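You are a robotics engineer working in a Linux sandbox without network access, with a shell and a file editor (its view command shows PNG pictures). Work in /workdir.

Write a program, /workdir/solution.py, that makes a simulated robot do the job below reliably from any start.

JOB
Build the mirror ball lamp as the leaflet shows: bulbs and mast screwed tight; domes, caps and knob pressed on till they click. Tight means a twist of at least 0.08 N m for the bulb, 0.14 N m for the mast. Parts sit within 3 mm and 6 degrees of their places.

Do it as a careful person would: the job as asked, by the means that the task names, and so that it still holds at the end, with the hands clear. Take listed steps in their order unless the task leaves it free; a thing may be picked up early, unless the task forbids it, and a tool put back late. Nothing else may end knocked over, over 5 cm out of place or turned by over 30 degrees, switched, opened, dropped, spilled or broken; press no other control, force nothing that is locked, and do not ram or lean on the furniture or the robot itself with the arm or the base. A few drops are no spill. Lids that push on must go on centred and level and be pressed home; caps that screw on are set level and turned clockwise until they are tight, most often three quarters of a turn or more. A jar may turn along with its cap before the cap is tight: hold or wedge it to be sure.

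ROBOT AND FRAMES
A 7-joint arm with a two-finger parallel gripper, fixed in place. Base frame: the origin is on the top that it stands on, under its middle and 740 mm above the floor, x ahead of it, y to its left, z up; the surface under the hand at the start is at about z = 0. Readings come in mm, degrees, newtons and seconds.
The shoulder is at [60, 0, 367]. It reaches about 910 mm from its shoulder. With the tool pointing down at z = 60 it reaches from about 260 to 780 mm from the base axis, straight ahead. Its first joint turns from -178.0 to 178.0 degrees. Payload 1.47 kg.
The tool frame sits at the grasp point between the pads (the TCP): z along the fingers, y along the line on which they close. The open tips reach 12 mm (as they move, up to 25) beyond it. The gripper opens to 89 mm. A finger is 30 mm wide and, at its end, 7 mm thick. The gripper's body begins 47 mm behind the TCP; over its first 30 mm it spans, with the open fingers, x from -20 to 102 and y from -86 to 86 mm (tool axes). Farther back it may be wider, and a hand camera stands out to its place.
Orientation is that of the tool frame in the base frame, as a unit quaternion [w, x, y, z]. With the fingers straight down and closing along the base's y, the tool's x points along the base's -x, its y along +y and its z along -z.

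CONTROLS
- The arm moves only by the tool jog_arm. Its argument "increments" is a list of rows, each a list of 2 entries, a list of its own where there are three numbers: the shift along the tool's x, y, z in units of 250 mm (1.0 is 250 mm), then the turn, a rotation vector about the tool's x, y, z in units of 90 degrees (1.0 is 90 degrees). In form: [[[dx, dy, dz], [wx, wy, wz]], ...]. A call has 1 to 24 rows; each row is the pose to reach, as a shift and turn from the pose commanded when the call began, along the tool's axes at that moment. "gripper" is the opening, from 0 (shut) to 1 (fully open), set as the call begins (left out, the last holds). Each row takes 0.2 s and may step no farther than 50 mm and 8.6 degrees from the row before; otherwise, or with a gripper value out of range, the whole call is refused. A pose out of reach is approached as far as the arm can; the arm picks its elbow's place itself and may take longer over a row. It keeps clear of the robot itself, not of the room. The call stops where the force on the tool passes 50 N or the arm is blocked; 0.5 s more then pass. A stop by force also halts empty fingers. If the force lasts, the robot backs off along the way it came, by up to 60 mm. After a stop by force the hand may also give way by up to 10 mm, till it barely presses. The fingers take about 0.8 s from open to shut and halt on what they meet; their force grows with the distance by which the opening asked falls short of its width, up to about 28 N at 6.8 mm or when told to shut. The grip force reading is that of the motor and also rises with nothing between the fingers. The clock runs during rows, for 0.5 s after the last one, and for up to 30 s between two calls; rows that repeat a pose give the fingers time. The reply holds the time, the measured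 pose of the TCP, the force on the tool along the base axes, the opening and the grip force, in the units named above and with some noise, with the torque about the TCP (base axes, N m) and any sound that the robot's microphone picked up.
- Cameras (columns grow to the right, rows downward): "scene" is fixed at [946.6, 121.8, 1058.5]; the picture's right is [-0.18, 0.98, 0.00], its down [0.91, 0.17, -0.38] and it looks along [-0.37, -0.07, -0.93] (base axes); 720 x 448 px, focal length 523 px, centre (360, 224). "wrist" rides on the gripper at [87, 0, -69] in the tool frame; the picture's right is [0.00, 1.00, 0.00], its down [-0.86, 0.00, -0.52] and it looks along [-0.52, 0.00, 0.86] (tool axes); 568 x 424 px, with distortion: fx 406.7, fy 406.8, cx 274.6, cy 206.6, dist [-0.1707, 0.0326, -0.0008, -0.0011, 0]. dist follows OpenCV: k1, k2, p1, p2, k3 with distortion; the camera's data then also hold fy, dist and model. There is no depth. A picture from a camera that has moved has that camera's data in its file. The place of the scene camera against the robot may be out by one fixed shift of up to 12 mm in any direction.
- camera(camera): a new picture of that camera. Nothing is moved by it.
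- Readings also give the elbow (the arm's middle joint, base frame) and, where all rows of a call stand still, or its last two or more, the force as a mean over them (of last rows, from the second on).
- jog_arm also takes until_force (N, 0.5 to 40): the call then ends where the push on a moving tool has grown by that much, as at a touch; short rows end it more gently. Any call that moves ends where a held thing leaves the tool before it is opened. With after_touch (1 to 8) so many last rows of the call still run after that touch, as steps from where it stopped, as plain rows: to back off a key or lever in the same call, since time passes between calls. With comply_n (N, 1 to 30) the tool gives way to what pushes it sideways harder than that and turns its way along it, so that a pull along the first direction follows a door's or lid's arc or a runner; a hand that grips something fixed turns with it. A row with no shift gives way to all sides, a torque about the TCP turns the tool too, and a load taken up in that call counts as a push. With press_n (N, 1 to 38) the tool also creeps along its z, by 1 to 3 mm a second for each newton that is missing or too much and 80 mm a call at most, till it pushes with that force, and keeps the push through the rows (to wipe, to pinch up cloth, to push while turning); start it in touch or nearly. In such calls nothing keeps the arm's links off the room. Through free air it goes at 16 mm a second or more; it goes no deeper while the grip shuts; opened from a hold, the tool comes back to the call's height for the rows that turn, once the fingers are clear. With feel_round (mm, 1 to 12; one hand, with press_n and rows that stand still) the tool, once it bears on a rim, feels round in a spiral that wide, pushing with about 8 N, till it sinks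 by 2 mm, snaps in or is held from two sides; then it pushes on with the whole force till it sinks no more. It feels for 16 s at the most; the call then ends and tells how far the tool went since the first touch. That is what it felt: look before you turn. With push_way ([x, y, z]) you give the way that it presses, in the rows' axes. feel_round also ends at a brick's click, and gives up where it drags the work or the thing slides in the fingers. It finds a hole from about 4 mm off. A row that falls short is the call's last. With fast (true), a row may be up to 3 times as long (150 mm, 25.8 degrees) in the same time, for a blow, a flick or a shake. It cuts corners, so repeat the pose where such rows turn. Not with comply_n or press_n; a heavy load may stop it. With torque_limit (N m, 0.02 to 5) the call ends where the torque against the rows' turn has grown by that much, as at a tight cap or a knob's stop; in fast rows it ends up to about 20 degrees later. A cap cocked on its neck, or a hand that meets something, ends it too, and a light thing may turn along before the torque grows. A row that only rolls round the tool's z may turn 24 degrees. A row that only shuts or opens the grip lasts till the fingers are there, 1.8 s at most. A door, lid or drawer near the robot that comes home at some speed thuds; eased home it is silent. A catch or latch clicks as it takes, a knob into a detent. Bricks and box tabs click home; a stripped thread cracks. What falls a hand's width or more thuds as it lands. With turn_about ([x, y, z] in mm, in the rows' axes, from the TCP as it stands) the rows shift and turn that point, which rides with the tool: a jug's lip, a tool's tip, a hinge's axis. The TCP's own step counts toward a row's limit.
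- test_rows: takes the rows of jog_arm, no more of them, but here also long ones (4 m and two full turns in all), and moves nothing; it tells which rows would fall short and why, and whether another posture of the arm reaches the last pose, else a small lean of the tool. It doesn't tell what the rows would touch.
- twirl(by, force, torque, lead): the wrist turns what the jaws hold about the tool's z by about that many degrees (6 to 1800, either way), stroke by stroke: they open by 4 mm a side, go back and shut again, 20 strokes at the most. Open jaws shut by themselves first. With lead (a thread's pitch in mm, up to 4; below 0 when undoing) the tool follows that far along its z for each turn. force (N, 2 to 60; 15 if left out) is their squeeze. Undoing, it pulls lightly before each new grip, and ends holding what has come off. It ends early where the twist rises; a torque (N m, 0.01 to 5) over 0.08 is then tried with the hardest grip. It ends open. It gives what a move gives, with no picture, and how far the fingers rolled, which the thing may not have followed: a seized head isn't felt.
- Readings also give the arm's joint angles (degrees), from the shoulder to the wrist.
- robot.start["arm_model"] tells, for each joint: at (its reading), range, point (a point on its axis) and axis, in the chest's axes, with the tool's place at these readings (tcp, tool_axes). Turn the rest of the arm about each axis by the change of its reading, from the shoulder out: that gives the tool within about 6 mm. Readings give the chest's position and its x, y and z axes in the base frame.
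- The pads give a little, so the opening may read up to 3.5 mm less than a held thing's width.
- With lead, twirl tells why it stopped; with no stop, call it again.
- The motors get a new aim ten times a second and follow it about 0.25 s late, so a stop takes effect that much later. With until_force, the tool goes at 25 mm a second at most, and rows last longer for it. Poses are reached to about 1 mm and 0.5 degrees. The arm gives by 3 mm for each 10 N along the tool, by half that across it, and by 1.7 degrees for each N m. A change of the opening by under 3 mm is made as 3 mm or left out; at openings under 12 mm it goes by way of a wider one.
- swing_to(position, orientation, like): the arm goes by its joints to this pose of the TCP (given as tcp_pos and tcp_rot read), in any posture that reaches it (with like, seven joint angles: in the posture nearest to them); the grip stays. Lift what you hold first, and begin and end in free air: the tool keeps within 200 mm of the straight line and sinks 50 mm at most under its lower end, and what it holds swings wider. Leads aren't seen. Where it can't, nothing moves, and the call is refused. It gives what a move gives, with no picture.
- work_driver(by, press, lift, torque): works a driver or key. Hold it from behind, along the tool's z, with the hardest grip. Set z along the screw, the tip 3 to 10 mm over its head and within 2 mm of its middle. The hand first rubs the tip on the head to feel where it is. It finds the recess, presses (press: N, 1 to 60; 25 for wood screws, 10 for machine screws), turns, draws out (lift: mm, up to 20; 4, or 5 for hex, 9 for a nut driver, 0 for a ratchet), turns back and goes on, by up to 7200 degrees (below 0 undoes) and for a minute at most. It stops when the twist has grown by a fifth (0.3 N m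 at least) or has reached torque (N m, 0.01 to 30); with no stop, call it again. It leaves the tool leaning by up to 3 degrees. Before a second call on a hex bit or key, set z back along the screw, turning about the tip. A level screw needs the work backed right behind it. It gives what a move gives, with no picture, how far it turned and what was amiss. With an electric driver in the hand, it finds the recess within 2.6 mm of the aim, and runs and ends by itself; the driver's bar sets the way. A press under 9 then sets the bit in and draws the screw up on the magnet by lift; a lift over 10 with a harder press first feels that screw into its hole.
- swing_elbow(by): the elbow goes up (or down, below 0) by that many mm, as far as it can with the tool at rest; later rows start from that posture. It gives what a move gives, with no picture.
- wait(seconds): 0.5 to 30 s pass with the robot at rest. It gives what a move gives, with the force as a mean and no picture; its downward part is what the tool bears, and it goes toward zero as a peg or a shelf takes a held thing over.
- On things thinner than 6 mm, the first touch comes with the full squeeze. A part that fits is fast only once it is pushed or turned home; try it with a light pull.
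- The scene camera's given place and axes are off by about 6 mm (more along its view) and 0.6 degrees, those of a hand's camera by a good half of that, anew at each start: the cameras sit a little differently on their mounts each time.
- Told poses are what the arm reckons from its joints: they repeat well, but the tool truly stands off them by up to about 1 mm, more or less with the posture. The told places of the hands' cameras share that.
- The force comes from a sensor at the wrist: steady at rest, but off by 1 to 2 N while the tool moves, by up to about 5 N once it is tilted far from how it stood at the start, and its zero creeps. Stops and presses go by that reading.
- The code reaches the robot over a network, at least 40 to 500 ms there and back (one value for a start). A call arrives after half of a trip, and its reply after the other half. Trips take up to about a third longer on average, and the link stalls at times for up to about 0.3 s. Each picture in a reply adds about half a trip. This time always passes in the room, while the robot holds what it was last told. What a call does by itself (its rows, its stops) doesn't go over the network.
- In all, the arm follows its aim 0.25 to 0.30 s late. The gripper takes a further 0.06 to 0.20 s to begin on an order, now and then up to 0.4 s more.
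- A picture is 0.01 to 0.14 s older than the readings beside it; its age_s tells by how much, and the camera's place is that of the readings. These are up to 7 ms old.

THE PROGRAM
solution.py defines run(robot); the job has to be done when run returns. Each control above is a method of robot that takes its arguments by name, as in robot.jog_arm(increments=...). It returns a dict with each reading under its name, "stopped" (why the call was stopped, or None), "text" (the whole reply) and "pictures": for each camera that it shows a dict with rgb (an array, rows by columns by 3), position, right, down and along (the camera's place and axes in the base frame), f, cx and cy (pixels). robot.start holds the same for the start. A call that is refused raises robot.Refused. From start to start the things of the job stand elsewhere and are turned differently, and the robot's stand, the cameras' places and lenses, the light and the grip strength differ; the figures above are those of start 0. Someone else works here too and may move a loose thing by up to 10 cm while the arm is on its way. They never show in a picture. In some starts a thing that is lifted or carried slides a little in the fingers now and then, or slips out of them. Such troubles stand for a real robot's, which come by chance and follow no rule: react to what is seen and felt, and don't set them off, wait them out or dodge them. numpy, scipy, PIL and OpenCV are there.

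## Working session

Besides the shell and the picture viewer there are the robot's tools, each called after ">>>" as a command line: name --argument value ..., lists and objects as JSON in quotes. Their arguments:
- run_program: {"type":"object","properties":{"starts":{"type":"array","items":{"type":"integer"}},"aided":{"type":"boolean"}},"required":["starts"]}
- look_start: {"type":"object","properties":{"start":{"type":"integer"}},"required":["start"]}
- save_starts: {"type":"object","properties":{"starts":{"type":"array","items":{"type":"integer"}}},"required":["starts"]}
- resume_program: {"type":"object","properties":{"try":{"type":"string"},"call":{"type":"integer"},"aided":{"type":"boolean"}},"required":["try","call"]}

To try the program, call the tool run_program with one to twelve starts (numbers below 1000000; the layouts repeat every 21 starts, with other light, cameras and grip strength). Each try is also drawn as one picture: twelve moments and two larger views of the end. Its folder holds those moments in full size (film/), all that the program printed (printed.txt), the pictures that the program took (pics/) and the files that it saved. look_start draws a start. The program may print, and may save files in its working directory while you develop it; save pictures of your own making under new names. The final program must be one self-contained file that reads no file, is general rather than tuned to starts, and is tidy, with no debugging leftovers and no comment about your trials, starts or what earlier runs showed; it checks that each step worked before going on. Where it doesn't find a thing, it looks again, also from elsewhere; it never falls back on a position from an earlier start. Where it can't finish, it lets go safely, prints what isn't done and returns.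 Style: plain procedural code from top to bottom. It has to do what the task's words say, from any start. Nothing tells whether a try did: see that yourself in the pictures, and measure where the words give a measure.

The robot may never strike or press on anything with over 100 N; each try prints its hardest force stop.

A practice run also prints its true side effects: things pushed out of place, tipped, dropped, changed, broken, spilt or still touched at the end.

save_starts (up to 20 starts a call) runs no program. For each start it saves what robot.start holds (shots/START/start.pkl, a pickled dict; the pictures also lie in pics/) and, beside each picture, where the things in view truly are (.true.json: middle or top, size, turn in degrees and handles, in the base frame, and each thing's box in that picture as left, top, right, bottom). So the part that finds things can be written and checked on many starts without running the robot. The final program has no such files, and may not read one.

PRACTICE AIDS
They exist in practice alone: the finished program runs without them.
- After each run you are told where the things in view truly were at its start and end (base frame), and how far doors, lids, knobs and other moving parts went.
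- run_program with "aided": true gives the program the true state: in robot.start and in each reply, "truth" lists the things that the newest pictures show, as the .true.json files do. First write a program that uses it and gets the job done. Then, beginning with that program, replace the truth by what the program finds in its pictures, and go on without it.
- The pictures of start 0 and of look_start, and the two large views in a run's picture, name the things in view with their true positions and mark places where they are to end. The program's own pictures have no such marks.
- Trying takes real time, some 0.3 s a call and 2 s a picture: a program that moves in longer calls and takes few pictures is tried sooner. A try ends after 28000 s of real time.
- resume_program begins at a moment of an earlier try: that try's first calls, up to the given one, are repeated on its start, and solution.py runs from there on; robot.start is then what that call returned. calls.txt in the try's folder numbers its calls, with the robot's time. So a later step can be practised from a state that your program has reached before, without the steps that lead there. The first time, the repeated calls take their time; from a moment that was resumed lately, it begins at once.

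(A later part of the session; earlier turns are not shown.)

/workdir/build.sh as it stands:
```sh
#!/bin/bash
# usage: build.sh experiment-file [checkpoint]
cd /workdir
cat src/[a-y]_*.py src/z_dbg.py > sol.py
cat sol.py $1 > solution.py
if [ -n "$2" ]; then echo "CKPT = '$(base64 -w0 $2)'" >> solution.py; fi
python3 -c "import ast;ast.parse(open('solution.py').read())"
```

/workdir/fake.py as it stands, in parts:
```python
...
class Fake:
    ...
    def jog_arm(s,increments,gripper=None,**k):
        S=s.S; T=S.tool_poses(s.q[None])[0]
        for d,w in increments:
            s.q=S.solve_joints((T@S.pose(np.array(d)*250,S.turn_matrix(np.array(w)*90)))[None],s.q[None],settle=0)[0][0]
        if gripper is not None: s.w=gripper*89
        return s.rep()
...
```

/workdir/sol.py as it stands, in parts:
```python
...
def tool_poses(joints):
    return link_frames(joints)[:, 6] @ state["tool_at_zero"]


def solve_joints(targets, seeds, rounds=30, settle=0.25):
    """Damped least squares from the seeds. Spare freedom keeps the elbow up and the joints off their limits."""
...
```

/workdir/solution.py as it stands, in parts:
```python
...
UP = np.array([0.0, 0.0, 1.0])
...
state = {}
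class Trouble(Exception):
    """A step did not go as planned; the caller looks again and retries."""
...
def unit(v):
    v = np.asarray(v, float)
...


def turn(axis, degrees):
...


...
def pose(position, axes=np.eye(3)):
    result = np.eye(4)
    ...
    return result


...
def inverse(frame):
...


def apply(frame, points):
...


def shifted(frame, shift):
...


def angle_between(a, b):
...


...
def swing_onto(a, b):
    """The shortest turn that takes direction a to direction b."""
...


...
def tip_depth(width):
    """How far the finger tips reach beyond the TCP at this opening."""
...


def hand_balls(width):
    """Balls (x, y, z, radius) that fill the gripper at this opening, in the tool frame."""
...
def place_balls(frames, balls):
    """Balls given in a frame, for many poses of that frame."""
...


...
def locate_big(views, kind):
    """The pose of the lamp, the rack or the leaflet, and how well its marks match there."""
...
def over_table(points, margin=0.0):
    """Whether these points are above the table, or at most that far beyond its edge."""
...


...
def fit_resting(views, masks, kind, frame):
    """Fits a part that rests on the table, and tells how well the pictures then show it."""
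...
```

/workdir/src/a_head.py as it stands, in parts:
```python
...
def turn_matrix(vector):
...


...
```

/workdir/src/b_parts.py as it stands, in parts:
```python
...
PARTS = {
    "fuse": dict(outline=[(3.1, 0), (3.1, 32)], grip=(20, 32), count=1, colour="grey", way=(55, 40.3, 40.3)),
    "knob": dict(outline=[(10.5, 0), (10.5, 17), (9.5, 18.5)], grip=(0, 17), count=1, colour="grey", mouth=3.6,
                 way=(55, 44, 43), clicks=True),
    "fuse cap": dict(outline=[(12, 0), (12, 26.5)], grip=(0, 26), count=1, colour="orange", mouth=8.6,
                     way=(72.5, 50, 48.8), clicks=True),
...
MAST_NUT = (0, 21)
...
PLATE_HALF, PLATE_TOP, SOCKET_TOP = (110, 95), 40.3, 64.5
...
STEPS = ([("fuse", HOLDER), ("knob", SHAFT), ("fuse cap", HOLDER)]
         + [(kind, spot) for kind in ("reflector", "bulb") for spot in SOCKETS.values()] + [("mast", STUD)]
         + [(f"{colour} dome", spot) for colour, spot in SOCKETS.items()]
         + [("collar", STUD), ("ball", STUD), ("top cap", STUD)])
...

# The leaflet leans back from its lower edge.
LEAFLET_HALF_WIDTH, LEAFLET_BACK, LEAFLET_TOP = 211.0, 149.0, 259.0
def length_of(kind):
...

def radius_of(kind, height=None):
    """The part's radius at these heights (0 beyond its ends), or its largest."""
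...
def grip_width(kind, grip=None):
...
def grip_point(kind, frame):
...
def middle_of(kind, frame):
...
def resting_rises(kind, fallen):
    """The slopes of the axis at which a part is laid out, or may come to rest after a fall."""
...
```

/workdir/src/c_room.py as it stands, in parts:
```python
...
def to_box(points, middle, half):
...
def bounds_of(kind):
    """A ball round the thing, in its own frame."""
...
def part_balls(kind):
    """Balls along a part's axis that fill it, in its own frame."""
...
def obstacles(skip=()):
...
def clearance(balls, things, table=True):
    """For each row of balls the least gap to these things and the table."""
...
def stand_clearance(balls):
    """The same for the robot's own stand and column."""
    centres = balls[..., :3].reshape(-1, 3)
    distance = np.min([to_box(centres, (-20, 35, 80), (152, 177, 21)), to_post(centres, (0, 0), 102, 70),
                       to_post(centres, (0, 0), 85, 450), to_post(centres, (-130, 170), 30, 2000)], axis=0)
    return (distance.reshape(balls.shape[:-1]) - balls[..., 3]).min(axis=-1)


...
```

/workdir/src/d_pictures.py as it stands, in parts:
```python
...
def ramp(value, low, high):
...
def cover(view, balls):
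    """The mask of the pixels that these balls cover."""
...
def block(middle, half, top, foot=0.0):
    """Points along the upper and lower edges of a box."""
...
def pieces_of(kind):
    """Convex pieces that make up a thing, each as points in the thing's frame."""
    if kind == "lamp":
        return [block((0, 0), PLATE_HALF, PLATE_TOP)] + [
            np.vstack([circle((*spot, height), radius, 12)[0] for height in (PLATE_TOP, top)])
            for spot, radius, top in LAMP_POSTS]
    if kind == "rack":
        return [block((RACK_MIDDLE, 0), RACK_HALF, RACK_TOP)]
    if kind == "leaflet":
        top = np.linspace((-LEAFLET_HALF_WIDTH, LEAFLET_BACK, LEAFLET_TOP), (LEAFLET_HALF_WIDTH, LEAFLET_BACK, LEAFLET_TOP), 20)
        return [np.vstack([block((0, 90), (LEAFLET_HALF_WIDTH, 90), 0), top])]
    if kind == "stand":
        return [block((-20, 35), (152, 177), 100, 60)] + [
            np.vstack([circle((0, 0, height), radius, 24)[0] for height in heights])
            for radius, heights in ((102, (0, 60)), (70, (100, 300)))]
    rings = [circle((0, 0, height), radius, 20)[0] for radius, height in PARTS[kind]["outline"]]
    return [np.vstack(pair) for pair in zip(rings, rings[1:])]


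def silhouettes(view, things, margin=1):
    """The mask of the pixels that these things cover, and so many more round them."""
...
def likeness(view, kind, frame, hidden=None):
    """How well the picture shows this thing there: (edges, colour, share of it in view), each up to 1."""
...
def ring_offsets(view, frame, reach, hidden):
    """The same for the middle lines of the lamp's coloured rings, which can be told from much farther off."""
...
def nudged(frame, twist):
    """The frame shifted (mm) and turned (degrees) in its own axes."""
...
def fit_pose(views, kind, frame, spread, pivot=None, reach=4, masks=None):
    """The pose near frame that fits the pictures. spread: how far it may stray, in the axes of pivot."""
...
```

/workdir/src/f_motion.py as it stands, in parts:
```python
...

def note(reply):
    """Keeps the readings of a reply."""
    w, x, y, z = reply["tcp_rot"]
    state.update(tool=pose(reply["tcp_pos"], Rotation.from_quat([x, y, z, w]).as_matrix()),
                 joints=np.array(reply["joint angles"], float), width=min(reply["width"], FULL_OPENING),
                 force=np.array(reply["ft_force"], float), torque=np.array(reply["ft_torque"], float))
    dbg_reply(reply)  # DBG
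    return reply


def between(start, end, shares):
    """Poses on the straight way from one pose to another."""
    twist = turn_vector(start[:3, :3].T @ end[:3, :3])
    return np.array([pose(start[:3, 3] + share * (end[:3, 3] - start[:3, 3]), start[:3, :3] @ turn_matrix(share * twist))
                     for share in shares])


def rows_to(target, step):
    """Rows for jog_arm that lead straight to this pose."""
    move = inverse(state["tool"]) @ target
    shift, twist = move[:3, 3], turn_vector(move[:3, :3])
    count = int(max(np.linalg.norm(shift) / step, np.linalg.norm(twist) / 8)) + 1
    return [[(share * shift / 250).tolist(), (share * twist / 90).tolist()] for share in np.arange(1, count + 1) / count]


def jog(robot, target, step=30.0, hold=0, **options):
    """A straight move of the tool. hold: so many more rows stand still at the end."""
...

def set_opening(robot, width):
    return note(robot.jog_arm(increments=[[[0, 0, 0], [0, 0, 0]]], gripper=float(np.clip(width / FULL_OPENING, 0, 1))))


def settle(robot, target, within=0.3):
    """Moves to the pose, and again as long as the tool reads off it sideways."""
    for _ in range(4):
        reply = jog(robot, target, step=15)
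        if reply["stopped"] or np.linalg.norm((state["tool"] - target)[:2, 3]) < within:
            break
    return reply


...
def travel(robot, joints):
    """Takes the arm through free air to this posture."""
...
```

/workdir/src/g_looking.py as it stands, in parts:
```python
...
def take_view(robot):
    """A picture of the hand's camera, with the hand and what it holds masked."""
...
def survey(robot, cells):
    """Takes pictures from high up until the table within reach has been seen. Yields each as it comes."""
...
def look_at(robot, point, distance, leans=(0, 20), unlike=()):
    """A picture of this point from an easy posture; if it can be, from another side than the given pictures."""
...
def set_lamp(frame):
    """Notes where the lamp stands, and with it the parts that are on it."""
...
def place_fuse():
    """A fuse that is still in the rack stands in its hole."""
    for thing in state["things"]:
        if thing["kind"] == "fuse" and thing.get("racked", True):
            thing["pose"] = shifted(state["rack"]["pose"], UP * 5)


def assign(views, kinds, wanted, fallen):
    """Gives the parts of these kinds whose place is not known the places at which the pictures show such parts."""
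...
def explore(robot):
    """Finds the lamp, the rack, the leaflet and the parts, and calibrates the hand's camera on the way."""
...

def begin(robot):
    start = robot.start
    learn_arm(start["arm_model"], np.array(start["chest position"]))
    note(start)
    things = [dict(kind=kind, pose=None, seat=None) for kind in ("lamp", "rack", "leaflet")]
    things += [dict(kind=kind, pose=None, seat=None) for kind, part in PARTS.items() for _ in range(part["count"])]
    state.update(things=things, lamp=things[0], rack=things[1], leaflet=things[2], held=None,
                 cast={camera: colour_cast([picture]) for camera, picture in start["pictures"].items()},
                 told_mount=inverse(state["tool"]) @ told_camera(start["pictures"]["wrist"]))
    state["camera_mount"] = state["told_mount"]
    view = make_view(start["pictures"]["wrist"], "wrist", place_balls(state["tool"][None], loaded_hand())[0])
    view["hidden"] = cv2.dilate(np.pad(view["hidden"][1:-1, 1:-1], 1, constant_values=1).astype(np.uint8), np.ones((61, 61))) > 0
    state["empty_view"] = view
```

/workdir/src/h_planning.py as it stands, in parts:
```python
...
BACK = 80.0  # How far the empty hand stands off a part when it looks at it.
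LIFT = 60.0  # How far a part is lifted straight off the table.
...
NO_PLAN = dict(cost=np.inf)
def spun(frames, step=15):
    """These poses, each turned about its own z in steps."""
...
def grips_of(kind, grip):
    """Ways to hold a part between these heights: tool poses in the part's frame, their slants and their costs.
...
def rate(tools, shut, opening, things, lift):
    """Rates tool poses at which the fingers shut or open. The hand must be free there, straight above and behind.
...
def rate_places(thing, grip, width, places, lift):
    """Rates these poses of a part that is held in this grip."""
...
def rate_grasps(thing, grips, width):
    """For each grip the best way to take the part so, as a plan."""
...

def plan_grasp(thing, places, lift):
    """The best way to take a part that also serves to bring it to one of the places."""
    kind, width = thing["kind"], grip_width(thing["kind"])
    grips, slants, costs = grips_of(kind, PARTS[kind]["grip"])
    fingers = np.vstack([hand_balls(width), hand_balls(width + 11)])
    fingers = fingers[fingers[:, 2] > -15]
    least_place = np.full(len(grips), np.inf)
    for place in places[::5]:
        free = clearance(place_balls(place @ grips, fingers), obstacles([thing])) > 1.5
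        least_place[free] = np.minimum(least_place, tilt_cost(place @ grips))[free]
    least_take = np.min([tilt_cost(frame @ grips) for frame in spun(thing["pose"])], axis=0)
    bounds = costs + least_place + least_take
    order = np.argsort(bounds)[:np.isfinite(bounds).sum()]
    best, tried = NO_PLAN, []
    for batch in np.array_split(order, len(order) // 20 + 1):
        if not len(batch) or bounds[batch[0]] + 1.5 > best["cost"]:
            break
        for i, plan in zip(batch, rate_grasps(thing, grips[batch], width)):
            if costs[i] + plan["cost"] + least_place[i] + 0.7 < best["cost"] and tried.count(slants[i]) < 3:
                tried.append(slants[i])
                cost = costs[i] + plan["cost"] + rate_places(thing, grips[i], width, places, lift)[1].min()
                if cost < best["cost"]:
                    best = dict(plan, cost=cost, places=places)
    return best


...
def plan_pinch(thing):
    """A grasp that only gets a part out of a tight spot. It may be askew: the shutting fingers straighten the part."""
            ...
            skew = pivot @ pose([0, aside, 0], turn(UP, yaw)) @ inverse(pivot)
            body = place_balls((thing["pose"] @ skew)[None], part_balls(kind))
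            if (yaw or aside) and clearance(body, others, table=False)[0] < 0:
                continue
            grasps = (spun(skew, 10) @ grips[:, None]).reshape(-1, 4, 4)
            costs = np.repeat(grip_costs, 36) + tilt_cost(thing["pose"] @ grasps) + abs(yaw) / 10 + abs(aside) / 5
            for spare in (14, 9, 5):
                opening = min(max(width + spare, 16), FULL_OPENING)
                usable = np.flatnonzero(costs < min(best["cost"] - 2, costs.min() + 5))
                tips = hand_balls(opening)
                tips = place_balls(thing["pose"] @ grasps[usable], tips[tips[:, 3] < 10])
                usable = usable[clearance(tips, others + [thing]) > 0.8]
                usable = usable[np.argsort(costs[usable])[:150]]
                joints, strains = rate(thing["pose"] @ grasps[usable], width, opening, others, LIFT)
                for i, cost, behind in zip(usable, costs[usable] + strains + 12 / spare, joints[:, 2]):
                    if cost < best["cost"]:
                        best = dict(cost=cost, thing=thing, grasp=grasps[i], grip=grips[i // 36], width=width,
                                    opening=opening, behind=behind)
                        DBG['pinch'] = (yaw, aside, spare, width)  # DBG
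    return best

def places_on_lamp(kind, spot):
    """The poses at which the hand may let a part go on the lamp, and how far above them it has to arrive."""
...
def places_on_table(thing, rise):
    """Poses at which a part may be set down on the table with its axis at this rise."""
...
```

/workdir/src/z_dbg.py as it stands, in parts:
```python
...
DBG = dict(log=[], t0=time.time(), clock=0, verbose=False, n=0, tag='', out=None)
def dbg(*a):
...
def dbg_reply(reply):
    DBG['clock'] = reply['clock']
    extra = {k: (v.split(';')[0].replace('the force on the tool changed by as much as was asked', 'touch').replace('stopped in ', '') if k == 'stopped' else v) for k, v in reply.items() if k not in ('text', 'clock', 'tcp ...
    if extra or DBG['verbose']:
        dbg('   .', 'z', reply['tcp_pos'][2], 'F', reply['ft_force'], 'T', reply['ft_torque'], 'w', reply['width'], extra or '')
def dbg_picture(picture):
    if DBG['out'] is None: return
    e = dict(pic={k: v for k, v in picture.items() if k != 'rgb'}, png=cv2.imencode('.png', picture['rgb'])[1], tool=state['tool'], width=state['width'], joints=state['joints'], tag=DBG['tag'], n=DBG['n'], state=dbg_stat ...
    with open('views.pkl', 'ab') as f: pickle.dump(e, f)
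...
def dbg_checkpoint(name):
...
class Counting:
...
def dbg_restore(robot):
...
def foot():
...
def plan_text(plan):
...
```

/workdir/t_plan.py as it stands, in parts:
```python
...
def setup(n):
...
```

```bash
cd /workdir && python3 - <<'EOF'
import re
s=open('src/c_room.py').read()
s=s.replace("to_box(centres, (-20, 35, 80), (152, 177, 21))","to_box(centres, (*STAND_MIDDLE, 80), (*STAND_HALF, 21))"); open('src/c_room.py','w').write(s)
s=open('src/d_pictures.py').read()
s=s.replace("block((-20, 35), (152, 177), 100, 60)","block(STAND_MIDDLE, STAND_HALF, 100, 60)"); open('src/d_pictures.py','w').write(s)
s=open('src/b_parts.py').read()
s=s.replace("# The leaflet leans back","# The plate of the robot's stand.\nSTAND_MIDDLE, STAND_HALF = (-17.5, 42), (152.5, 170)\n\n# The leaflet leans back")
open('src/b_parts.py','w').write(s)

s=open('src/h_planning.py').read()
s=s.replace("usable = usable[np.argsort(costs[usable])[:150]]","usable = usable[np.argsort(costs[usable])]\n                usable = np.r_[usable[:80], usable[80::len(usable) // 80 + 1]]")
s=s.replace("costs < min(best[\"cost\"] - 2, costs.min() + 5)","costs < min(best[\"cost\"] - 2, costs.min() + 7)")
s=s.replace('''def plan_grasp(thing, places, lift):
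    """The best way to take a part that also serves to bring it to one of the places."""
    kind, width = thing["kind"], grip_width(thing["kind"])
    grips, slants, costs = grips_of(kind, PARTS[kind]["grip"])''','''def plan_grasp(thing, places, lift):
    """The best way to take a part that also serves to bring it to one of the places."""
    kind, width = thing["kind"], grip_width(thing["kind"])
    grips, slants, costs = grips_of(kind, PARTS[kind]["grip"])''')
open('src/h_planning.py','w').write(s)

s=open('src/f_motion.py').read()
a=s.index('def between'); b=s.index('def rows_to')
s=s[:a]+s[b:]
s=s.replace('''def note(reply):
    """Keeps the readings of a reply."""''','''def lose(thing):
    """Notes that the thing is no longer where it was, and where to look for it first."""
    thing.update(near=apply(thing["pose"], bounds_of(thing["kind"])[0]), pose=None, seat=None, racked=False)


def note(reply):
    """Keeps the readings of a reply. They also tell when a held part is gone."""''')
s=s.replace('''    dbg_reply(reply)  # DBG
    return reply
''','''    dbg_reply(reply)  # DBG
    thing = state["held"]
    if thing:
        thing["pose"] = state["tool"] @ state["in_hand"]
        if state["width"] < 1.2:
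            state["held"] = None
            lose(thing)
            raise Trouble(f"the {thing['kind']} slipped out of the fingers")
    return reply
''')
s=s.replace('''def set_opening(robot, width):''','''def move(robot, target, step=30.0, **options):
    """A straight move that is not meant to meet anything."""
    stopped = jog(robot, target, step, **options)["stopped"]
    if stopped:
        raise Trouble(f"a move was stopped: {stopped}")


def set_opening(robot, width):''')
s=s.replace('''        reply = jog(robot, target, step=15)
        if reply["stopped"] or np.linalg.norm((state["tool"] - target)[:2, 3]) < within:
            break
    return reply
''','''        move(robot, target, step=15)
        if np.linalg.norm((state["tool"] - target)[:2, 3]) < within:
            break


def rest(robot):
    """The force and the torque that the sensor reads while the tool stands still."""
    note(robot.wait(seconds=0.5))
    return state["force"], state["torque"]


def ease(robot, unloaded, push=0.0):
    """Gives way to the forces on the tool till it only pushes down by so much (below 0: pulls up)."""
    for _ in range(6):
        excess = state["force"] - unloaded - UP * push
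        if np.abs(excess).max() < 1.8:
            break
        jog(robot, shifted(state["tool"], np.clip(excess * [0.13, 0.13, 0.3], -5, 5)), hold=1)
''')
open('src/f_motion.py','w').write(s)

s=open('src/g_looking.py').read()
s=s.replace('''        if thing["kind"] == "fuse" and thing.get("racked", True):''','''        if thing["racked"]:''')
s=s.replace('''    things = [dict(kind=kind, pose=None, seat=None) for kind in ("lamp", "rack", "leaflet")]
    things += [dict(kind=kind, pose=None, seat=None) for kind, part in PARTS.items() for _ in range(part["count"])]
''','''    kinds = ["lamp", "rack", "leaflet"] + [kind for kind, part in PARTS.items() for _ in range(part["count"])]
    things = [dict(kind=kind, pose=None, near=None, seat=None, racked=kind == "fuse") for kind in kinds]
''')
s=s.replace('''def begin(robot):
''','''def find_part(robot, thing):
    """Looks for a part whose place is not known: round where it was, from two sides, then all over the table."""
    views = []
    if thing["near"] is not None:
        near = thing["near"] * [1, 1, 0]
        for leans in ((0, 20), (20,)):
            views.append(look_at(robot, near, 400, leans, views))
        assign(views, [thing["kind"]], lambda spots: np.linalg.norm(spots - near, axis=1) < 260, True)
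    if thing["pose"] is None:
        views += survey(robot, state["table"])
        assign(views, [thing["kind"]], lambda spots: over_table(spots, 25), True)
    if thing["pose"] is None:
        raise Trouble(f"the {thing['kind']} is not to be seen")


def find_big(robot, thing):
    """Looks for the lamp or the rack round where it was."""
    kind = thing["kind"]
    views = [look_at(robot, apply(thing["pose"], bounds_of(kind)[0]), 450)]
    views.append(look_at(robot, apply(locate_big(views, kind)[0], bounds_of(kind)[0]), 340, (0, 20), views))
    thing["pose"] = locate_big(views, kind)[0]
    set_lamp(state["lamp"]["pose"])
    place_fuse()


def begin(robot):
''')
open('src/g_looking.py','w').write(s)
EOF
cat > src/i_handling.py <<'EOF'
# ---------------------------------------------------------------- taking, holding and setting down

def mask_before(view, point, skip):
    """The mask of the hand and of the things that stand between the camera and this point."""
    eye = view["pose"][:3, 3]
    nearer = [thing for thing in obstacles(skip)
              if np.linalg.norm(apply(thing["pose"], bounds_of(thing["kind"])[0]) - eye) < np.linalg.norm(point - eye)]
    return view["hidden"] | silhouettes(view, nearer)


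def refit_lamp(view):
    """Fits the lamp anew to this picture. Tells whether it may still be about where it was."""
    lamp = state["lamp"]["pose"]
    hidden = view["hidden"] | silhouettes(view, [thing for thing in obstacles() if thing["kind"] in PARTS])
    fitted = fit_pose([view], "lamp", lamp, [3, 3, 1, 0.15, 0.15, 1], pose(apply(lamp, UP * PLATE_TOP)), 10, [hidden])
    edges, _, share = likeness(view, "lamp", fitted, hidden)
    rings = ring_offsets(view, fitted, 2, hidden)[3]
    dbg('lamp', (fitted - lamp)[:3, 3], 'edges', edges, 'share', share, 'rings', rings.sum() / (len(rings) + 1e-9), len(rings))  # DBG
    if edges > 0.55 and share > 0.08:
        set_lamp(fitted)
    return edges > 0.55 or len(rings) < 20 or rings.mean() > 0.4


def refit(view, thing):
    """Fits a loose part anew to this picture. Tells whether it is seen about where it was."""
    kind = thing["kind"]
    if thing["racked"]:
        rack = state["rack"]["pose"]
        hidden = mask_before(view, rack[:3, 3], [state["rack"], thing])
        fitted = fit_pose([view], "rack", rack, [3, 3, 0.7, 0.1, 0.1, 1], pose(rack[:3, 3]), 7, [hidden])
        seen = likeness(view, "rack", fitted, hidden)[0] > 0.4
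        dbg('rack', (fitted - rack)[:3, 3], np.array(likeness(view, "rack", fitted, hidden)))  # DBG
        state["rack"]["pose"] = fitted if seen else rack
        place_fuse()
        return seen
    hidden = mask_before(view, middle_of(kind, thing["pose"]), [thing])
    frame, score = fit_resting([view], [hidden], kind, thing["pose"])
    dbg('refit', kind, middle_of(kind, frame) - middle_of(kind, thing["pose"]), 'turn', angle_between(frame[:3, 2], thing["pose"][:3, 2]), 'score', score, 'err', dbg_error(kind, frame))  # DBG
    if score > 0.35:
        thing["pose"] = frame
    return score > 0.35


def refit_held(view):
    """Measures how the held part sits between the fingers; it may have slid down or swung a little."""
    kind, before = state["held"]["kind"], view["tool"] @ state["in_hand"]
    pivot = pose(grip_point(kind, before), view["tool"][:3, :3])
    wide = radius_of(kind) > state["width"] / 2 + 4
    hidden = cover(view, place_balls(view["tool"][None], hand_balls(state["width"]))[0]) & wide
    down = -UP @ view["tool"][:3, :3] * [1, 0, 1]
    fits = []
    for slide, swung in ((0, 0), (4, 0), (8, 0), (2, -8), (2, 8)):
        guess = nudged(pivot, np.r_[slide * down, 0, swung, 0])
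        frame = fit_pose([view], kind, guess @ inverse(pivot) @ before, [3, 0.5, 3, 0.7, 5, 0.7], guess, 12, [hidden])
        fits.append((likeness(view, kind, frame, hidden)[0] - 0.05 * (slide > 0), frame))
    edges, frame = max(fits, key=lambda fit: fit[0])
    sight, moved = unit(pivot[:3, 3] - view["pose"][:3, 3]), grip_point(kind, frame) - pivot[:3, 3]
    frame = shifted(frame, -sight * (moved @ sight) * ramp(np.linalg.norm(np.cross(moved, sight)), 4, 1.5))
    dbg('held', kind, 'foot', (frame - before)[:3, 3], 'turn', angle_between(frame[:3, 2], before[:3, 2]), np.array([f[0] for f in fits]), 'err', dbg_error(kind, frame))  # DBG
    if edges < 0.25:
        raise Trouble(f"the {kind} does not sit between the fingers as it should")
    state["in_hand"] = inverse(view["tool"]) @ frame


def draw_back(robot):
    jog(robot, shifted(state["tool"], -BACK * state["tool"][:3, 2]), step=15)


def reach_in(robot, target):
    """Brings the open fingers round a part, gently."""
    settle(robot, shifted(target, -30 * target[:3, 2]), 0.5)
    if jog(robot, target, step=5, until_force=6)["stopped"] and np.linalg.norm((state["tool"] - target)[:3, 3]) > 2:
        draw_back(robot)
        raise Trouble("the fingers met something on their way to the part")


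def take(robot, plan):
    """Takes a part as planned and lifts it."""
    thing, kind = plan["thing"], plan["thing"]["kind"]
    set_opening(robot, plan["opening"])
    travel(robot, plan["behind"])
    planned = thing["pose"] @ plan["grasp"]
    DBG['tag'] = 'pre ' + kind  # DBG
    if not refit(take_view(robot), thing):
        find_big(robot, state["rack"]) if thing["racked"] else lose(thing)
        raise Trouble(f"the {kind} is not where it was")
    target = thing["pose"] @ plan["grasp"]
    if np.abs(target - planned)[:3, 3].max() > 7:
        raise Trouble(f"the {kind} lies otherwise than it seemed")
    try:
        reach_in(robot, target)
    except Trouble:
        lose(thing)
        raise
    set_opening(robot, 0)
    dbg('grip', kind, state["width"], 'expected', plan["width"], 'F', state["force"])  # DBG
    if abs(state["width"] - plan["width"]) > 3.6:
        set_opening(robot, plan["opening"])
        draw_back(robot)
        lose(thing)
        raise Trouble(f"the fingers did not close on the {kind}")
    state.update(held=thing, in_hand=inverse(state["tool"]) @ target @ inverse(plan["grip"]))
    state["in_hand"][1, 3] = inverse(plan["grip"])[1, 3]
    thing.update(racked=False, seat=None)
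    move(robot, shifted(state["tool"], UP * LIFT), step=15)


def aim(place):
    """The tool's pose that stands the held part at this place, with the least turn from how the tool is now."""
    part = state["tool"] @ state["in_hand"]
    return pose(place[:3, 3], swing_onto(part[:3, 2], place[:3, 2]) @ part[:3, :3]) @ inverse(state["in_hand"])


def carry(robot, places, lift):
    """Carries the held part to so far above the easiest of these places, and gives that place."""
    joints, costs = rate_places(state["held"], inverse(state["in_hand"]), state["width"], shifted(places, UP * 2), lift)
    costs += np.abs(joints[:, 1] - state["joints"]).max(axis=1) / 400
    dbg('carry', costs.min())  # DBG
    if not np.isfinite(costs.min()):
        raise Trouble(f"there is no way to set the {state['held']['kind']} down")
    travel(robot, joints[costs.argmin(), 1])
    return places[costs.argmin()]


def let_go(robot):
    """Opens the fingers and draws back."""
    state["held"] = None
    set_opening(robot, max(state["width"] + 11, 16))
    draw_back(robot)


def put_down(robot, places):
    """Sets the held part down on the table at one of these places."""
    place = carry(robot, places, LIFT)
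    DBG['tag'] = 'put ' + state['held']['kind']  # DBG
    try:
        refit_held(take_view(robot))
    except Trouble as trouble:
        print(trouble)
    move(robot, aim(shifted(place, UP * 25)), step=15)
    unloaded = rest(robot)[0]
    jog(robot, aim(shifted(place, -UP * 8)), step=2, until_force=5)
    ease(robot, unloaded, 1)
    thing = state["held"]
    dbg('put', thing['kind'], (thing["pose"] - place)[:3, 3], state["force"] - unloaded)  # DBG
    let_go(robot)
    thing["pose"] = shifted(place, (thing["pose"] - place)[:3, 3] * [1, 1, 0])


def put_aside(robot):
    """Frees the hand: the part goes to a free spot on the table, standing or lying as suits the grip."""
    thing = state["held"]
    rises = resting_rises(thing["kind"], True)[:1 if thing["kind"] in ("bulb", "mast") else 2]
    put_down(robot, np.vstack([places_on_table(thing, rise) for rise in rises]))


EOF
cat > src/j_building.py <<'EOF'
# ---------------------------------------------------------------- setting parts on the lamp

EASY = 12.0  # A part whose best grasp costs more than this is first moved to a better place.


def loose(kind=None):
    return [thing for thing in state["things"]
            if thing["kind"] in PARTS and thing["seat"] is None and kind in (None, thing["kind"])]


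def cheapest(plans):
    """The first plan that is plainly good, or else the best of them all."""
    best = NO_PLAN
    for plan in plans:
        best = min(best, plan, key=lambda candidate: candidate["cost"])
        if best["cost"] < 8:
            break
    return best


def rearrange(robot, things, limit):
    """Moves one of these parts to a free spot, standing it up if that helps. Tells whether there was a way."""
    standing = [thing for thing in things if "mouth" in PARTS[thing["kind"]]]
    plan = cheapest(plan_grasp(thing, places_on_table(thing, 90), LIFT) for thing in standing)
    if plan["cost"] > EASY:
        plan = min(plan, cheapest(plan_pinch(thing) for thing in things), key=lambda candidate: candidate["cost"])
    dbg('rearrange', plan_text(plan), 'places' in plan)  # DBG
    if plan["cost"] >= limit:
        return False
    take(robot, plan)
    put_down(robot, plan["places"]) if "places" in plan else put_aside(robot)
    return True


def fetch(robot, kind, spot):
    """Takes a part of this kind in a grip that serves to set it on the lamp."""
    for moves in range(5):
        if all(thing["pose"] is None for thing in loose(kind)):
            find_part(robot, loose(kind)[0])
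        things = [thing for thing in loose(kind) if thing["pose"] is not None]
        plan = cheapest(plan_grasp(thing, *places_on_lamp(kind, spot)) for thing in things)
        dbg('=====', kind, plan_text(plan))  # DBG
        if plan["cost"] < EASY + 6 * moves or not rearrange(robot, things, plan["cost"] - 2):
            if plan is not NO_PLAN:
                return take(robot, plan)
            body = place_balls(things[0]["pose"][None], part_balls(kind))
            neighbours = [thing for thing in loose() if thing["pose"] is not None and thing is not things[0]
                          and not thing["racked"] and clearance(body, [thing], table=False)[0] < 45]
            if not rearrange(robot, neighbours, np.inf):
                break
    lose(things[0])
    raise Trouble(f"there is no way to take the {kind}")


def foot_height():
    return apply(inverse(state["lamp"]["pose"]), state["held"]["pose"][:3, 3])[2]


def press(robot, force, **options):
    """Pushes straight down with this force."""
    way = (-UP @ state["tool"][:3, :3]).tolist()
    return note(robot.jog_arm(increments=[[[0, 0, 0], [0, 0, 0]]] * 8, press_n=force, push_way=way, **options))


def lower(robot, unloaded):
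    """Lowers the held part onto its place, feeling for the way where it meets a rim. Tells whether it went on."""
    kind = state["held"]["kind"]
    meets, low, end = PARTS[kind]["way"]
    bottom, felt = low - 6 * (low < end + 10), False
    for _ in range(8):
        height = foot_height()
        stopped = jog(robot, shifted(state["tool"], UP * (bottom - height)), step=2 if meets < low + 30 else 4,
                      until_force=6)["stopped"]
        ease(robot, unloaded, 2 * bool(stopped))
        dbg('down', foot(), state["force"] - unloaded)  # DBG
        if not stopped or foot_height() < low + 1.5:
            break
        if foot_height() > height - 1:
            if felt:
                break
            felt = press(robot, 8, feel_round=4)
            ease(robot, unloaded, 2)
            dbg('felt', foot(), state["force"] - unloaded)  # DBG
    return foot_height() < low + min(meets - low, 12) / 2


def click(robot, unloaded):
    """Presses the held part on till it clicks. Where no click is heard, a light pull tells whether it is fast."""
    for force in (14, 24, 33):
        heard = "snap" in str(press(robot, force).get("heard"))
        dbg('press', force, foot(), state["force"] - unloaded)  # DBG
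        if heard:
            break
    ease(robot, unloaded, 3)
    height = foot_height()
    ease(robot, unloaded, -4)
    fast = foot_height() < height + 1.5 and (state["force"] - unloaded)[2] < -2
    dbg('pull', foot_height() - height, state["force"] - unloaded, 'heard', heard, 'fast', fast)  # DBG
    ease(robot, unloaded, 2)
    return heard or fast


def set_on(robot, spot):
    """Carries the held part to the lamp, sets it on its place and lets it go."""
    thing = state["held"]
    kind, (meets, low, end) = thing["kind"], PARTS[thing["kind"]]["way"]
    for _ in range(4):
        carry(robot, *places_on_lamp(kind, spot))
        DBG['tag'] = 'hover ' + kind  # DBG
        view = take_view(robot)
        if not refit_lamp(view):
            find_big(robot, state["lamp"])
            continue
        refit_held(view)
        settle(robot, aim(state["lamp"]["pose"] @ pose([*spot, meets + 6])))
        unloaded = rest(robot)[0]
        if lower(robot, unloaded) and (not PARTS[kind].get("clicks") or click(robot, unloaded)):
            let_go(robot)
            thing["seat"] = pose([*spot, low if kind in ("bulb", "mast") else end])
            set_lamp(state["lamp"]["pose"])
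            return thing
        move(robot, shifted(state["tool"], UP * (meets + 30 - foot_height())), step=5)
    raise Trouble(f"the {kind} does not go on")


def check_seated(robot, thing):
    """Looks whether the part is where it was set."""
    DBG['tag'] = 'after ' + thing['kind']  # DBG
    view = take_view(robot)
    refit_lamp(view)
    hidden = mask_before(view, middle_of(thing["kind"], thing["pose"]), [thing, state["lamp"]])
    frame = fit_pose([view], thing["kind"], thing["pose"], [1, 1, 1, 1, 1, 0.01], None, 5, [hidden])
    dbg('seated', thing["kind"], (frame - thing["pose"])[:3, 3], np.array(likeness(view, thing["kind"], frame, hidden)), 'err', dbg_error(thing['kind'], thing['pose']))  # DBG


def twirl_from_above(robot, thing, height, **options):
    """Takes a loosely set part from above, with the finger tips at this height of it, and screws it in."""
    width = 2 * radius_of(thing["kind"], height + 3)
    grasps = spun(pose([0, 0, height + tip_depth(width)], turn([0, 1, 0], 180)))
    joints, costs = rate(thing["pose"] @ grasps, width, width + 14, obstacles([thing]), 40)
    if not np.isfinite(costs.min()):
        raise Trouble(f"there is no way to turn the {thing['kind']}")
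    best = (costs + np.abs(joints[:, 2] - state["joints"]).max(axis=1) / 400).argmin()
    set_opening(robot, width + 14)
    travel(robot, joints[best, 2])
    check_seated(robot, thing)
    reach_in(robot, thing["pose"] @ grasps[best])
    top = state["tool"][2, 3]
    reply = note(robot.twirl(**options))
    dbg('twirled', top - state["tool"][2, 3])  # DBG
    draw_back(robot)
    return reply


def screw_bulb(robot, bulb):
    reply = twirl_from_above(robot, bulb, 27, by=1800, force=15, torque=0.2, lead=3)
    if "torque asked for" not in str(reply["stopped"]):
        raise Trouble("the bulb did not become tight")
    bulb["seat"][2, 3] = PARTS["bulb"]["way"][2]
    set_lamp(state["lamp"]["pose"])


def tighten_nut(robot, mast):
    """One stroke on the mast's nut, in small steps that feel the twist. Tells whether it became tight."""
    grips, _, costs = grips_of("mast", MAST_NUT)
    order = np.argsort(costs)[:120]
    plans = rate_grasps(mast, grips[order], grip_width("mast", MAST_NUT))
    plan = plans[np.argmin(costs[order] + [plan["cost"] for plan in plans])]
    dbg('nut', plan_text(plan))  # DBG
    if plan is NO_PLAN:
        raise Trouble("there is no way to take the mast's nut")
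    set_opening(robot, plan["opening"])
    travel(robot, plan["behind"])
    check_seated(robot, mast)
    reach_in(robot, mast["pose"] @ plan["grasp"])
    force, torque = rest(robot)
    set_opening(robot, 0)
    if abs(state["width"] - plan["width"]) > 3.6:
        raise Trouble("the fingers did not close on the mast's nut")
    twist, axis = 0.0, mast["pose"][:3, 3]
    for _ in range(14):
        ahead = pose(axis, turn(UP, -8)) @ pose(-axis) @ state["tool"]
        if twist > 0.26 or clearance(place_balls(ahead[None], hand_balls(plan["opening"])), obstacles([mast]))[0] < 2:
            break
        row = [[0, 0, 0], (-UP @ state["tool"][:3, :3] * 3 / 90).tolist()]
        note(robot.jog_arm(increments=[row] * 3, turn_about=apply(inverse(state["tool"]), axis).tolist()))
        twist = (state["torque"] - torque + np.cross((state["tool"][:3, 3] - axis) / 1000, state["force"] - force))[2]
        dbg('twist', twist, state["force"] - force)  # DBG
    set_opening(robot, plan["opening"])
    draw_back(robot)
    return twist > 0.26


def screw_mast(robot, mast):
    """Runs the mast down by its rod, then tightens it by its nut."""
    twirl_from_above(robot, mast, 135, by=1440, force=15, lead=1)
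    mast["seat"][2, 3] = PARTS["mast"]["way"][2]
    set_lamp(state["lamp"]["pose"])
    if not any(tighten_nut(robot, mast) for _ in range(3)):
        raise Trouble("the mast did not become tight")


def do_step(robot, kind, spot):
    """One step of the leaflet. After a trouble it frees the hand, looks again and goes on from where things are."""
    thing = None
    for _ in range(8):
        try:
            if state["held"]:
                put_aside(robot)
            if thing is None or thing["seat"] is None:
                fetch(robot, kind, spot)
                thing = set_on(robot, spot)
            if kind == "bulb":
                screw_bulb(robot, thing)
            elif kind == "mast":
                screw_mast(robot, thing)
            else:
                check_seated(robot, thing)
            return True
        except (Trouble, robot.Refused) as trouble:
            print(f"{kind}: {trouble}")
            dbg('TROUBLE', trouble)  # DBG
            dbg_checkpoint('trouble')  # DBG
    return False


def run(robot):
    robot = Counting(robot)  # DBG
    if not dbg_restore(robot):  # DBG
        begin(robot)
        explore(robot)
        state["done"] = 0  # DBG
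    note(robot.start) if 'CKPT' in globals() else None  # DBG
    for number, (kind, spot) in enumerate(STEPS):
        if number < state["done"]: continue  # DBG
        dbg_checkpoint(f'before {number} {kind}')  # DBG
        if not do_step(robot, kind, spot):
            print("Not done:", ", ".join(kind for kind, _ in STEPS[number:]))
            break
        state["done"] = number + 1  # DBG
    dbg_checkpoint('end')  # DBG
    look_at(robot, apply(state["lamp"]["pose"], UP * 100), 400)


EOF
cat >> src/z_dbg.py <<'EOF'
def dbg_error(kind, frame):
    name = {'knob': 'speed knob', 'top cap': 'tip cap', 'ball': 'mirror ball'}.get(kind, kind)
    extra = {'bulb': 29.9, 'mast': 80.3}.get(kind, length_of(kind) / 2)
    c = [(np.array(t['centre']) - apply(frame, UP * extra), t['tilt']) for t in DBG.get('truth', []) if t['name'] == name]
    if not c: return '-'
    d, tilt = min(c, key=lambda a: np.linalg.norm(a[0]))
    return f"{np.round(d, 1).tolist()} tilt {tilt}/{angle_between(frame[:3, 2], UP):.0f}"
EOF
sed -i "s/n=DBG\['n'\], state=dbg_state())/n=DBG['n'], state=dbg_state(), truth=DBG.get('truth'))/" src/z_dbg.py
: > empty.py; ./build.sh empty.py; python3 -m pyflakes solution.py 2>&1 | head; grep -n '"name"' -A12 shots/0/pics/000_scene.true.json 2>/dev/null | head -30; ls shots/0
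```

```text
python3.13: No module named pyflakes
1:{"time_s": 0.0, "things": [{"name": "lamp base", "centre": [518.0, 152.0, 33.0], "size": [220.0, 190.0, 65.0], "yaw": 48.0, "tilt": 0, "foot_top_z": [0.0, 65.0], "box": [348, 167, 482, 296]}, {"name": "reflector", "centre": [420.0, -124.0, 8.0], "size": [39.0, 39.0, 15.0], "yaw": 40.0, "tilt": 0, "foot_top_z": [0.0, 15.0], "box": [289, 161, 307, 179]}, {"name": "reflector", "centre": [485.0, -183.0, 8.0], "size": [39.0, 39.0, 15.0], "yaw": -52.0, "tilt": 0, "foot_top_z": [0.0, 15.0], "box": [256, 182, 275, 201]}, {"name": "reflector", "centre": [348.0, 199.0, 8.0], "size": [39.0, 39.0, 15.0], "yaw": 41.0, "tilt": 0, "foot_top_z": [0.0, 15.0], "box": [437, 157, 455, 176]}, {"name": "reflector", "centre": [338.0, -225.0, 8.0], "size": [39.0, 39.0, 15.0], "yaw": -22.0, "tilt": 0, "foot_top_z": [0.0, 15.0], "box": [255, 123, 273, 141]}, {"name": "fuse", "centre": [679.0, 96.0, 21.0], "size": [6.0, 6.0, 32.0], "yaw": 45.0, "tilt": 0, "foot_top_z": [5.0, 37.0]}, {"name": "collar", "centre": [701.0, 190.0, 7.0], "size": [32.0, 32.0, 13.0], "yaw": 160.0, "tilt": 0, "foot_top_z": [0.0, 13.0], "box": [410, 311, 427, 328]}, {"name": "mirror ball", "centre": [683.0, 315.0, 45.0], "size": [77.0, 77.0, 90.0], "yaw": 44.0, "tilt": 0, "foot_top_z": [0.0, 90.0], "box": [464, 298, 507, 340]}, {"name": "bulb", "centre": [605.0, -78.0, 13.0], "size": [26.0, 26.0, 58.0], "yaw": 2.0, "tilt": 92, "foot_top_z": [-3.0, 29.0], "box": [285, 244, 313, 256]}, {"name": "red dome", "centre": [425.0, 295.0, 25.0], "size": [51.0, 51.0, 75.0], "yaw": 68.0, "tilt": 90, "foot_top_z": [0.0, 51.0], "box": [465, 183, 506, 217]}, {"name": "bulb", "centre": [292.0, -31.0, 13.0], "size": [26.0, 26.0, 58.0], "yaw": 145.0, "tilt": 92, "foot_top_z": [-1.0, 27.0],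 "box": [340, 118, 361, 136]}, {"name": "yellow dome", "centre": [548.0, 495.0, 25.0], "size": [51.0, 51.0, 75.0], "yaw": -127.0, "tilt": 90, "foot_top_z": [0.0, 51.0], "box": [559, 253, 603, 294]}, {"name": "bulb", "centre": [700.0, 18.0, 13.0], "size": [26.0, 26.0, 58.0], "yaw": -50.0, "tilt": 92, "foot_top_z": [-5.0, 31.0], "box": [326, 288, 344, 316]}, {"name": "green dome", "centre": [385.0, -2.0, 25.0], "size": [51.0, 51.0, 75.0], "yaw": -13.0, "tilt": 90, "foot_top_z": [0.0, 51.0], "box": [339, 141, 372, 180]}, {"name": "bulb", "centre": [559.0, -121.0, 13.0], "size": [26.0, 26.0, 58.0], "yaw": -57.0, "tilt": 92, "foot_top_z": [-3.0, 29.0], "box": [274, 214, 293, 238]}, {"name": "blue dome", "centre": [264.0, -165.0, 25.0], "size": [51.0, 51.0, 75.0], "yaw": 68.0, "tilt": 90, "foot_top_z": [0.0, 51.0], "box": [276, 98, 313, 120]}]}
pics
start.pkl
```

>>> run_program --starts '[21,34]' --aided true

```text
start 21: the program crashed; ended at 0 s after 0 calls; force stops 0; side effects: none; picture: runs/021_start21/film.png
truly, at the start (base frame, mm): lamp base middle [518.0, 152.0, 33.0], turned 48.0 degrees; reflector middle [420.0, -124.0, 8.0], turned 40.0 degrees; reflector middle [485.0, -183.0, 8.0], turned -52.0 degrees; reflector middle [348.0, 199.0, 8.0], turned 41.0 degrees; reflector middle [338.0, -225.0, 8.0], turned -22.0 degrees; fuse middle [679.0, 96.0, 21.0], turned 45.0 degrees; collar middle [701.0, 190.0, 7.0], turned 160.0 degrees; mirror ball middle [683.0, 315.0, 45.0], turned 44.0 degrees; bulb middle [605.0, -78.0, 13.0], turned 2.0 degrees; red dome middle [425.0, 295.0, 25.0], turned 68.0 degrees; bulb middle [292.0, -31.0, 13.0], turned 145.0 degrees; yellow dome middle [548.0, 495.0, 25.0], turned -127.0 degrees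; bulb middle [700.0, 18.0, 13.0], turned -50.0 degrees; green dome middle [385.0, -2.0, 25.0], turned -13.0 degrees; bulb middle [559.0, -121.0, 13.0], turned -57.0 degrees; blue dome middle [264.0, -165.0, 25.0], turned 68.0 degrees
truly, at the end (base frame, mm): lamp base middle [518.0, 152.0, 33.0], turned 48.0 degrees; reflector middle [420.0, -124.0, 8.0], turned 40.0 degrees; reflector middle [485.0, -183.0, 8.0], turned -52.0 degrees; reflector middle [348.0, 199.0, 8.0], turned 41.0 degrees; reflector middle [338.0, -225.0, 8.0], turned -22.0 degrees; fuse middle [679.0, 96.0, 21.0], turned 45.0 degrees; collar middle [701.0, 190.0, 7.0], turned 160.0 degrees; mirror ball middle [683.0, 315.0, 45.0], turned 44.0 degrees; bulb middle [605.0, -78.0, 13.0], turned 2.0 degrees; red dome middle [425.0, 295.0, 25.0], turned 68.0 degrees; bulb middle [292.0, -31.0, 13.0], turned 145.0 degrees; yellow dome middle [548.0, 495.0, 25.0], turned -127.0 degrees; bulb middle [700.0, 18.0, 13.0], turned -50.0 degrees; green dome middle [385.0, -2.0, 25.0], turned -13.0 degrees; bulb middle [559.0, -121.0, 13.0], turned -57.0 degrees; blue dome middle [264.0, -165.0, 25.0], turned 68.0 degrees
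Traceback (most recent call last):
  File "solution.py", line 1844, in run
    begin(robot)
    ~~~~~^^^^^^^
  File "solution.py", line 1247, in begin
    note(start)
    ~~~~^^^^^^^
  File "solution.py", line 943, in note
    thing = state["held"]
            ~~~~~^^^^^^^^
KeyError: 'held'

start 34: the program crashed; ended at 0 s after 0 calls; force stops 0; side effects: none; picture: runs/021_start34/film.png
truly, at the start (base frame, mm): lamp base middle [424.0, 141.0, 33.0], turned 45.0 degrees; reflector middle [286.0, -245.0, 8.0], turned -50.0 degrees; reflector middle [577.0, -41.0, 8.0], turned -51.0 degrees; reflector middle [391.0, -93.0, 8.0], turned -157.0 degrees; fuse middle [629.0, 99.0, 21.0], turned 45.0 degrees; collar middle [744.0, 289.0, 7.0], turned 100.0 degrees; mirror ball middle [730.0, 176.0, 45.0], turned -56.0 degrees; bulb middle [479.0, 26.0, 13.0], turned 158.0 degrees; bulb middle [571.0, 114.0, 13.0], turned 111.0 degrees; yellow dome middle [613.0, 298.0, 25.0], turned 160.0 degrees; bulb middle [529.0, 69.0, 13.0], turned 112.0 degrees; green dome middle [435.0, -169.0, 25.0], turned -154.0 degrees; bulb middle [566.0, 228.0, 13.0], turned 15.0 degrees; blue dome middle [197.0, -227.0, 25.0], turned 25.0 degrees; fuse cap middle [668.0, 423.0, 14.0], turned 153.0 degrees; speed knob middle [712.0, 399.0, 10.0], turned 34.0 degrees
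truly, at the end (base frame, mm): lamp base middle [424.0, 141.0, 33.0], turned 45.0 degrees; reflector middle [286.0, -245.0, 8.0], turned -50.0 degrees; reflector middle [577.0, -41.0, 8.0], turned -51.0 degrees; reflector middle [391.0, -93.0, 8.0], turned -157.0 degrees; fuse middle [629.0, 99.0, 21.0], turned 45.0 degrees; collar middle [744.0, 289.0, 7.0], turned 100.0 degrees; mirror ball middle [730.0, 176.0, 45.0], turned -56.0 degrees; bulb middle [479.0, 26.0, 13.0], turned 158.0 degrees; bulb middle [571.0, 114.0, 13.0], turned 111.0 degrees; yellow dome middle [613.0, 298.0, 25.0], turned 160.0 degrees; bulb middle [529.0, 69.0, 13.0], turned 112.0 degrees; green dome middle [435.0, -169.0, 25.0], turned -154.0 degrees; bulb middle [566.0, 228.0, 13.0], turned 15.0 degrees; blue dome middle [197.0, -227.0, 25.0], turned 25.0 degrees; fuse cap middle [668.0, 423.0, 14.0], turned 153.0 degrees; speed knob middle [712.0, 399.0, 10.0], turned 34.0 degrees
Traceback (most recent call last):
  File "solution.py", line 1844, in run
    begin(robot)
    ~~~~~^^^^^^^
  File "solution.py", line 1247, in begin
    note(start)
    ~~~~^^^^^^^
  File "solution.py", line 943, in note
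    thing = state["held"]
            ~~~~~^^^^^^^^
KeyError: 'held'
```

```bash
cd /workdir && python3 - <<'EOF'
s=open('src/g_looking.py').read()
s=s.replace('''    note(start)
    kinds''','''    state["held"] = None
    note(start)
    kinds''').replace("leaflet=things[2], held=None,","leaflet=things[2],")
open('src/g_looking.py','w').write(s)
EOF
./build.sh empty.py
cat > smoke.py <<'EOF'
"""Kinematics-only dry run of the building logic (no physics, pictures ignored)."""
from t_plan import *
from scipy.spatial.transform import Rotation
class Fake:
    class Refused(Exception): pass
    def __init__(s): s.q=np.array([0,-5,0,110,0,75,0.]); s.w=89.; s.clock=0; s.T=S.tool_poses(s.q[None])[0]; s.tq=0
    def rep(s,**k):
        x,y,z,w=Rotation.from_matrix(s.T[:3,:3]).as_quat()
        return {'clock':s.clock,'tcp_pos':s.T[:3,3].tolist(),'tcp_rot':[w,x,y,z],'joint angles':s.q.tolist(),'width':s.w,'ft_force':[0,0,0],'ft_torque':[0,0,s.tq],'stopped':None,**k}
    def goto(s,T):
        q,ok=S.solve_joints(T[None],s.q[None],rounds=12,settle=0); s.q=q[0]; s.T=T
        if not ok[0]: print('   unreachable in jog',s.q.round())
    def jog_arm(s,increments,gripper=None,press_n=None,turn_about=None,**k):
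        assert 1<=len(increments)<=24
        json.dumps([increments,gripper,k,turn_about]); T0=s.T
        if gripper is not None: s.w=max(gripper*89,WIDTH[0] if gripper==0 else 0); s.tq=0
        if turn_about: s.tq+=.1; return s.rep()
        d,r=increments[-1]; s.goto(T0@S.pose(np.array(d)*250,S.turn_matrix(np.array(r)*90))); s.clock+=.2*len(increments)+.6
        return s.rep(**(dict(heard='snap') if press_n else {}))
    def swing_to(s,position,orientation,like):
        s.clock+=np.abs(s.q-like).max()/40+.6; s.q=np.array(like); s.T=S.tool_poses(s.q[None])[0]; return s.rep()
    def wait(s,seconds): return s.rep()
    def twirl(s,**k): return s.rep(stopped='torque asked for')
WIDTH=[0]
reach=S.reach_in; take=S.take; nut=S.tighten_nut
def take2(robot,plan): WIDTH[0]=plan['width']; take(robot,plan)
def nut2(robot,m): WIDTH[0]=30; return nut(robot,m)
S.take=take2; S.tighten_nut=nut2
S.take_view=lambda r:None; S.refit=lambda v,t:True; S.refit_lamp=lambda v:True; S.refit_held=lambda v:None; S.check_seated=lambda r,t:None
d=S.dbg; S.dbg=lambda *a: d(*a) if a[0] in('TROUBLE','rearrange') or (a[0]=='carry' and a[1]>9) else None
for n in map(int,sys.argv[1:]):
    known=setup(n); t0=time.time()
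    for t in known: t.update(near=None,racked=t['kind']=='fuse')
    r=Fake(); S.note(r.rep()); print('layout',n,flush=True)
    for kind,spot in S.STEPS:
        if not S.do_step(r,kind,spot): print('FAILED',kind); break
    print('  t',round(time.time()-t0),'clock',round(r.clock),flush=True)
EOF
export OMP_NUM_THREADS=1 OPENBLAS_NUM_THREADS=1; (timeout 570 python3 smoke.py 0 13 1 > tmp/a.txt 2>&1 &  timeout 570 python3 smoke.py 17 15 10 > tmp/b.txt 2>&1; wait); cat tmp/a.txt tmp/b.txt | cut -c1-160 | head -70
```

```text
layout 0
mast: there is no way to take the mast's nut
0|340 TROUBLE there is no way to take the mast's nut
mast: there is no way to take the mast's nut
0|347 TROUBLE there is no way to take the mast's nut
mast: there is no way to take the mast's nut
0|353 TROUBLE there is no way to take the mast's nut
mast: there is no way to take the mast's nut
0|360 TROUBLE there is no way to take the mast's nut
mast: there is no way to take the mast's nut
0|367 TROUBLE there is no way to take the mast's nut
mast: there is no way to take the mast's nut
0|373 TROUBLE there is no way to take the mast's nut
mast: there is no way to take the mast's nut
0|380 TROUBLE there is no way to take the mast's nut
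mast: there is no way to take the mast's nut
0|386 TROUBLE there is no way to take the mast's nut
FAILED mast
  t 53 clock 386
layout 13
0|209 rearrange c11.7/sl80/tilt17/o5 False
0|257 rearrange NONE False
0|257 rearrange NONE False
bulb: there is no way to take the bulb
0|257 TROUBLE there is no way to take the bulb
0|257 rearrange NONE False
0|257 rearrange NONE False
bulb: there is no way to take the bulb
0|257 TROUBLE there is no way to take the bulb
Traceback (most recent call last):
  File "/workdir/smoke.py", line 36, in <module>
    if not S.do_step(r,kind,spot): print('FAILED',kind); break
           ~~~~~~~~~^^^^^^^^^^^^^
  File "/workdir/sol.py", line 1826, in do_step
    fetch(robot, kind, spot)
    ~~~~~^^^^^^^^^^^^^^^^^^^
  File "/workdir/sol.py", line 1654, in fetch
    find_part(robot, loose(kind)[0])
    ~~~~~~~~~^^^^^^^^^^^^^^^^^^^^^^^
  File "/workdir/sol.py", line 1225, in find_part
    views.append(look_at(robot, near, 400, leans, views))
                 ~~~~~~~^^^^^^^^^^^^^^^^^^^^^^^^^^^^^^^^
  File "/workdir/sol.py", line 1162, in look_at
    turns = np.linalg.norm(turn_vector(view["tool"][:3, :3].T @ tools[:, :3, :3]), axis=1)
                                       ~~~~^^^^^^^^
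TypeError: 'NoneType' object is not subscriptable
layout 17
bulb: no free way for the arm
0|270 TROUBLE no free way for the arm
bulb: no free way for the arm
0|271 TROUBLE no free way for the arm
bulb: no free way for the arm
0|272 TROUBLE no free way for the arm
bulb: no free way for the arm
0|272 TROUBLE no free way for the arm
bulb: no free way for the arm
0|273 TROUBLE no free way for the arm
bulb: no free way for the arm
0|274 TROUBLE no free way for the arm
bulb: no free way for the arm
0|275 TROUBLE no free way for the arm
bulb: no free way for the arm
0|276 TROUBLE no free way for the arm
FAILED bulb
  t 60 clock 276
layout 15
0|236 rearrange c7.0/sl90/tilt10/o14 False
bulb: no free way for the arm
0|237 TROUBLE no free way for the arm
0|237 rearrange c7.0/sl90/tilt10/o14 False
```

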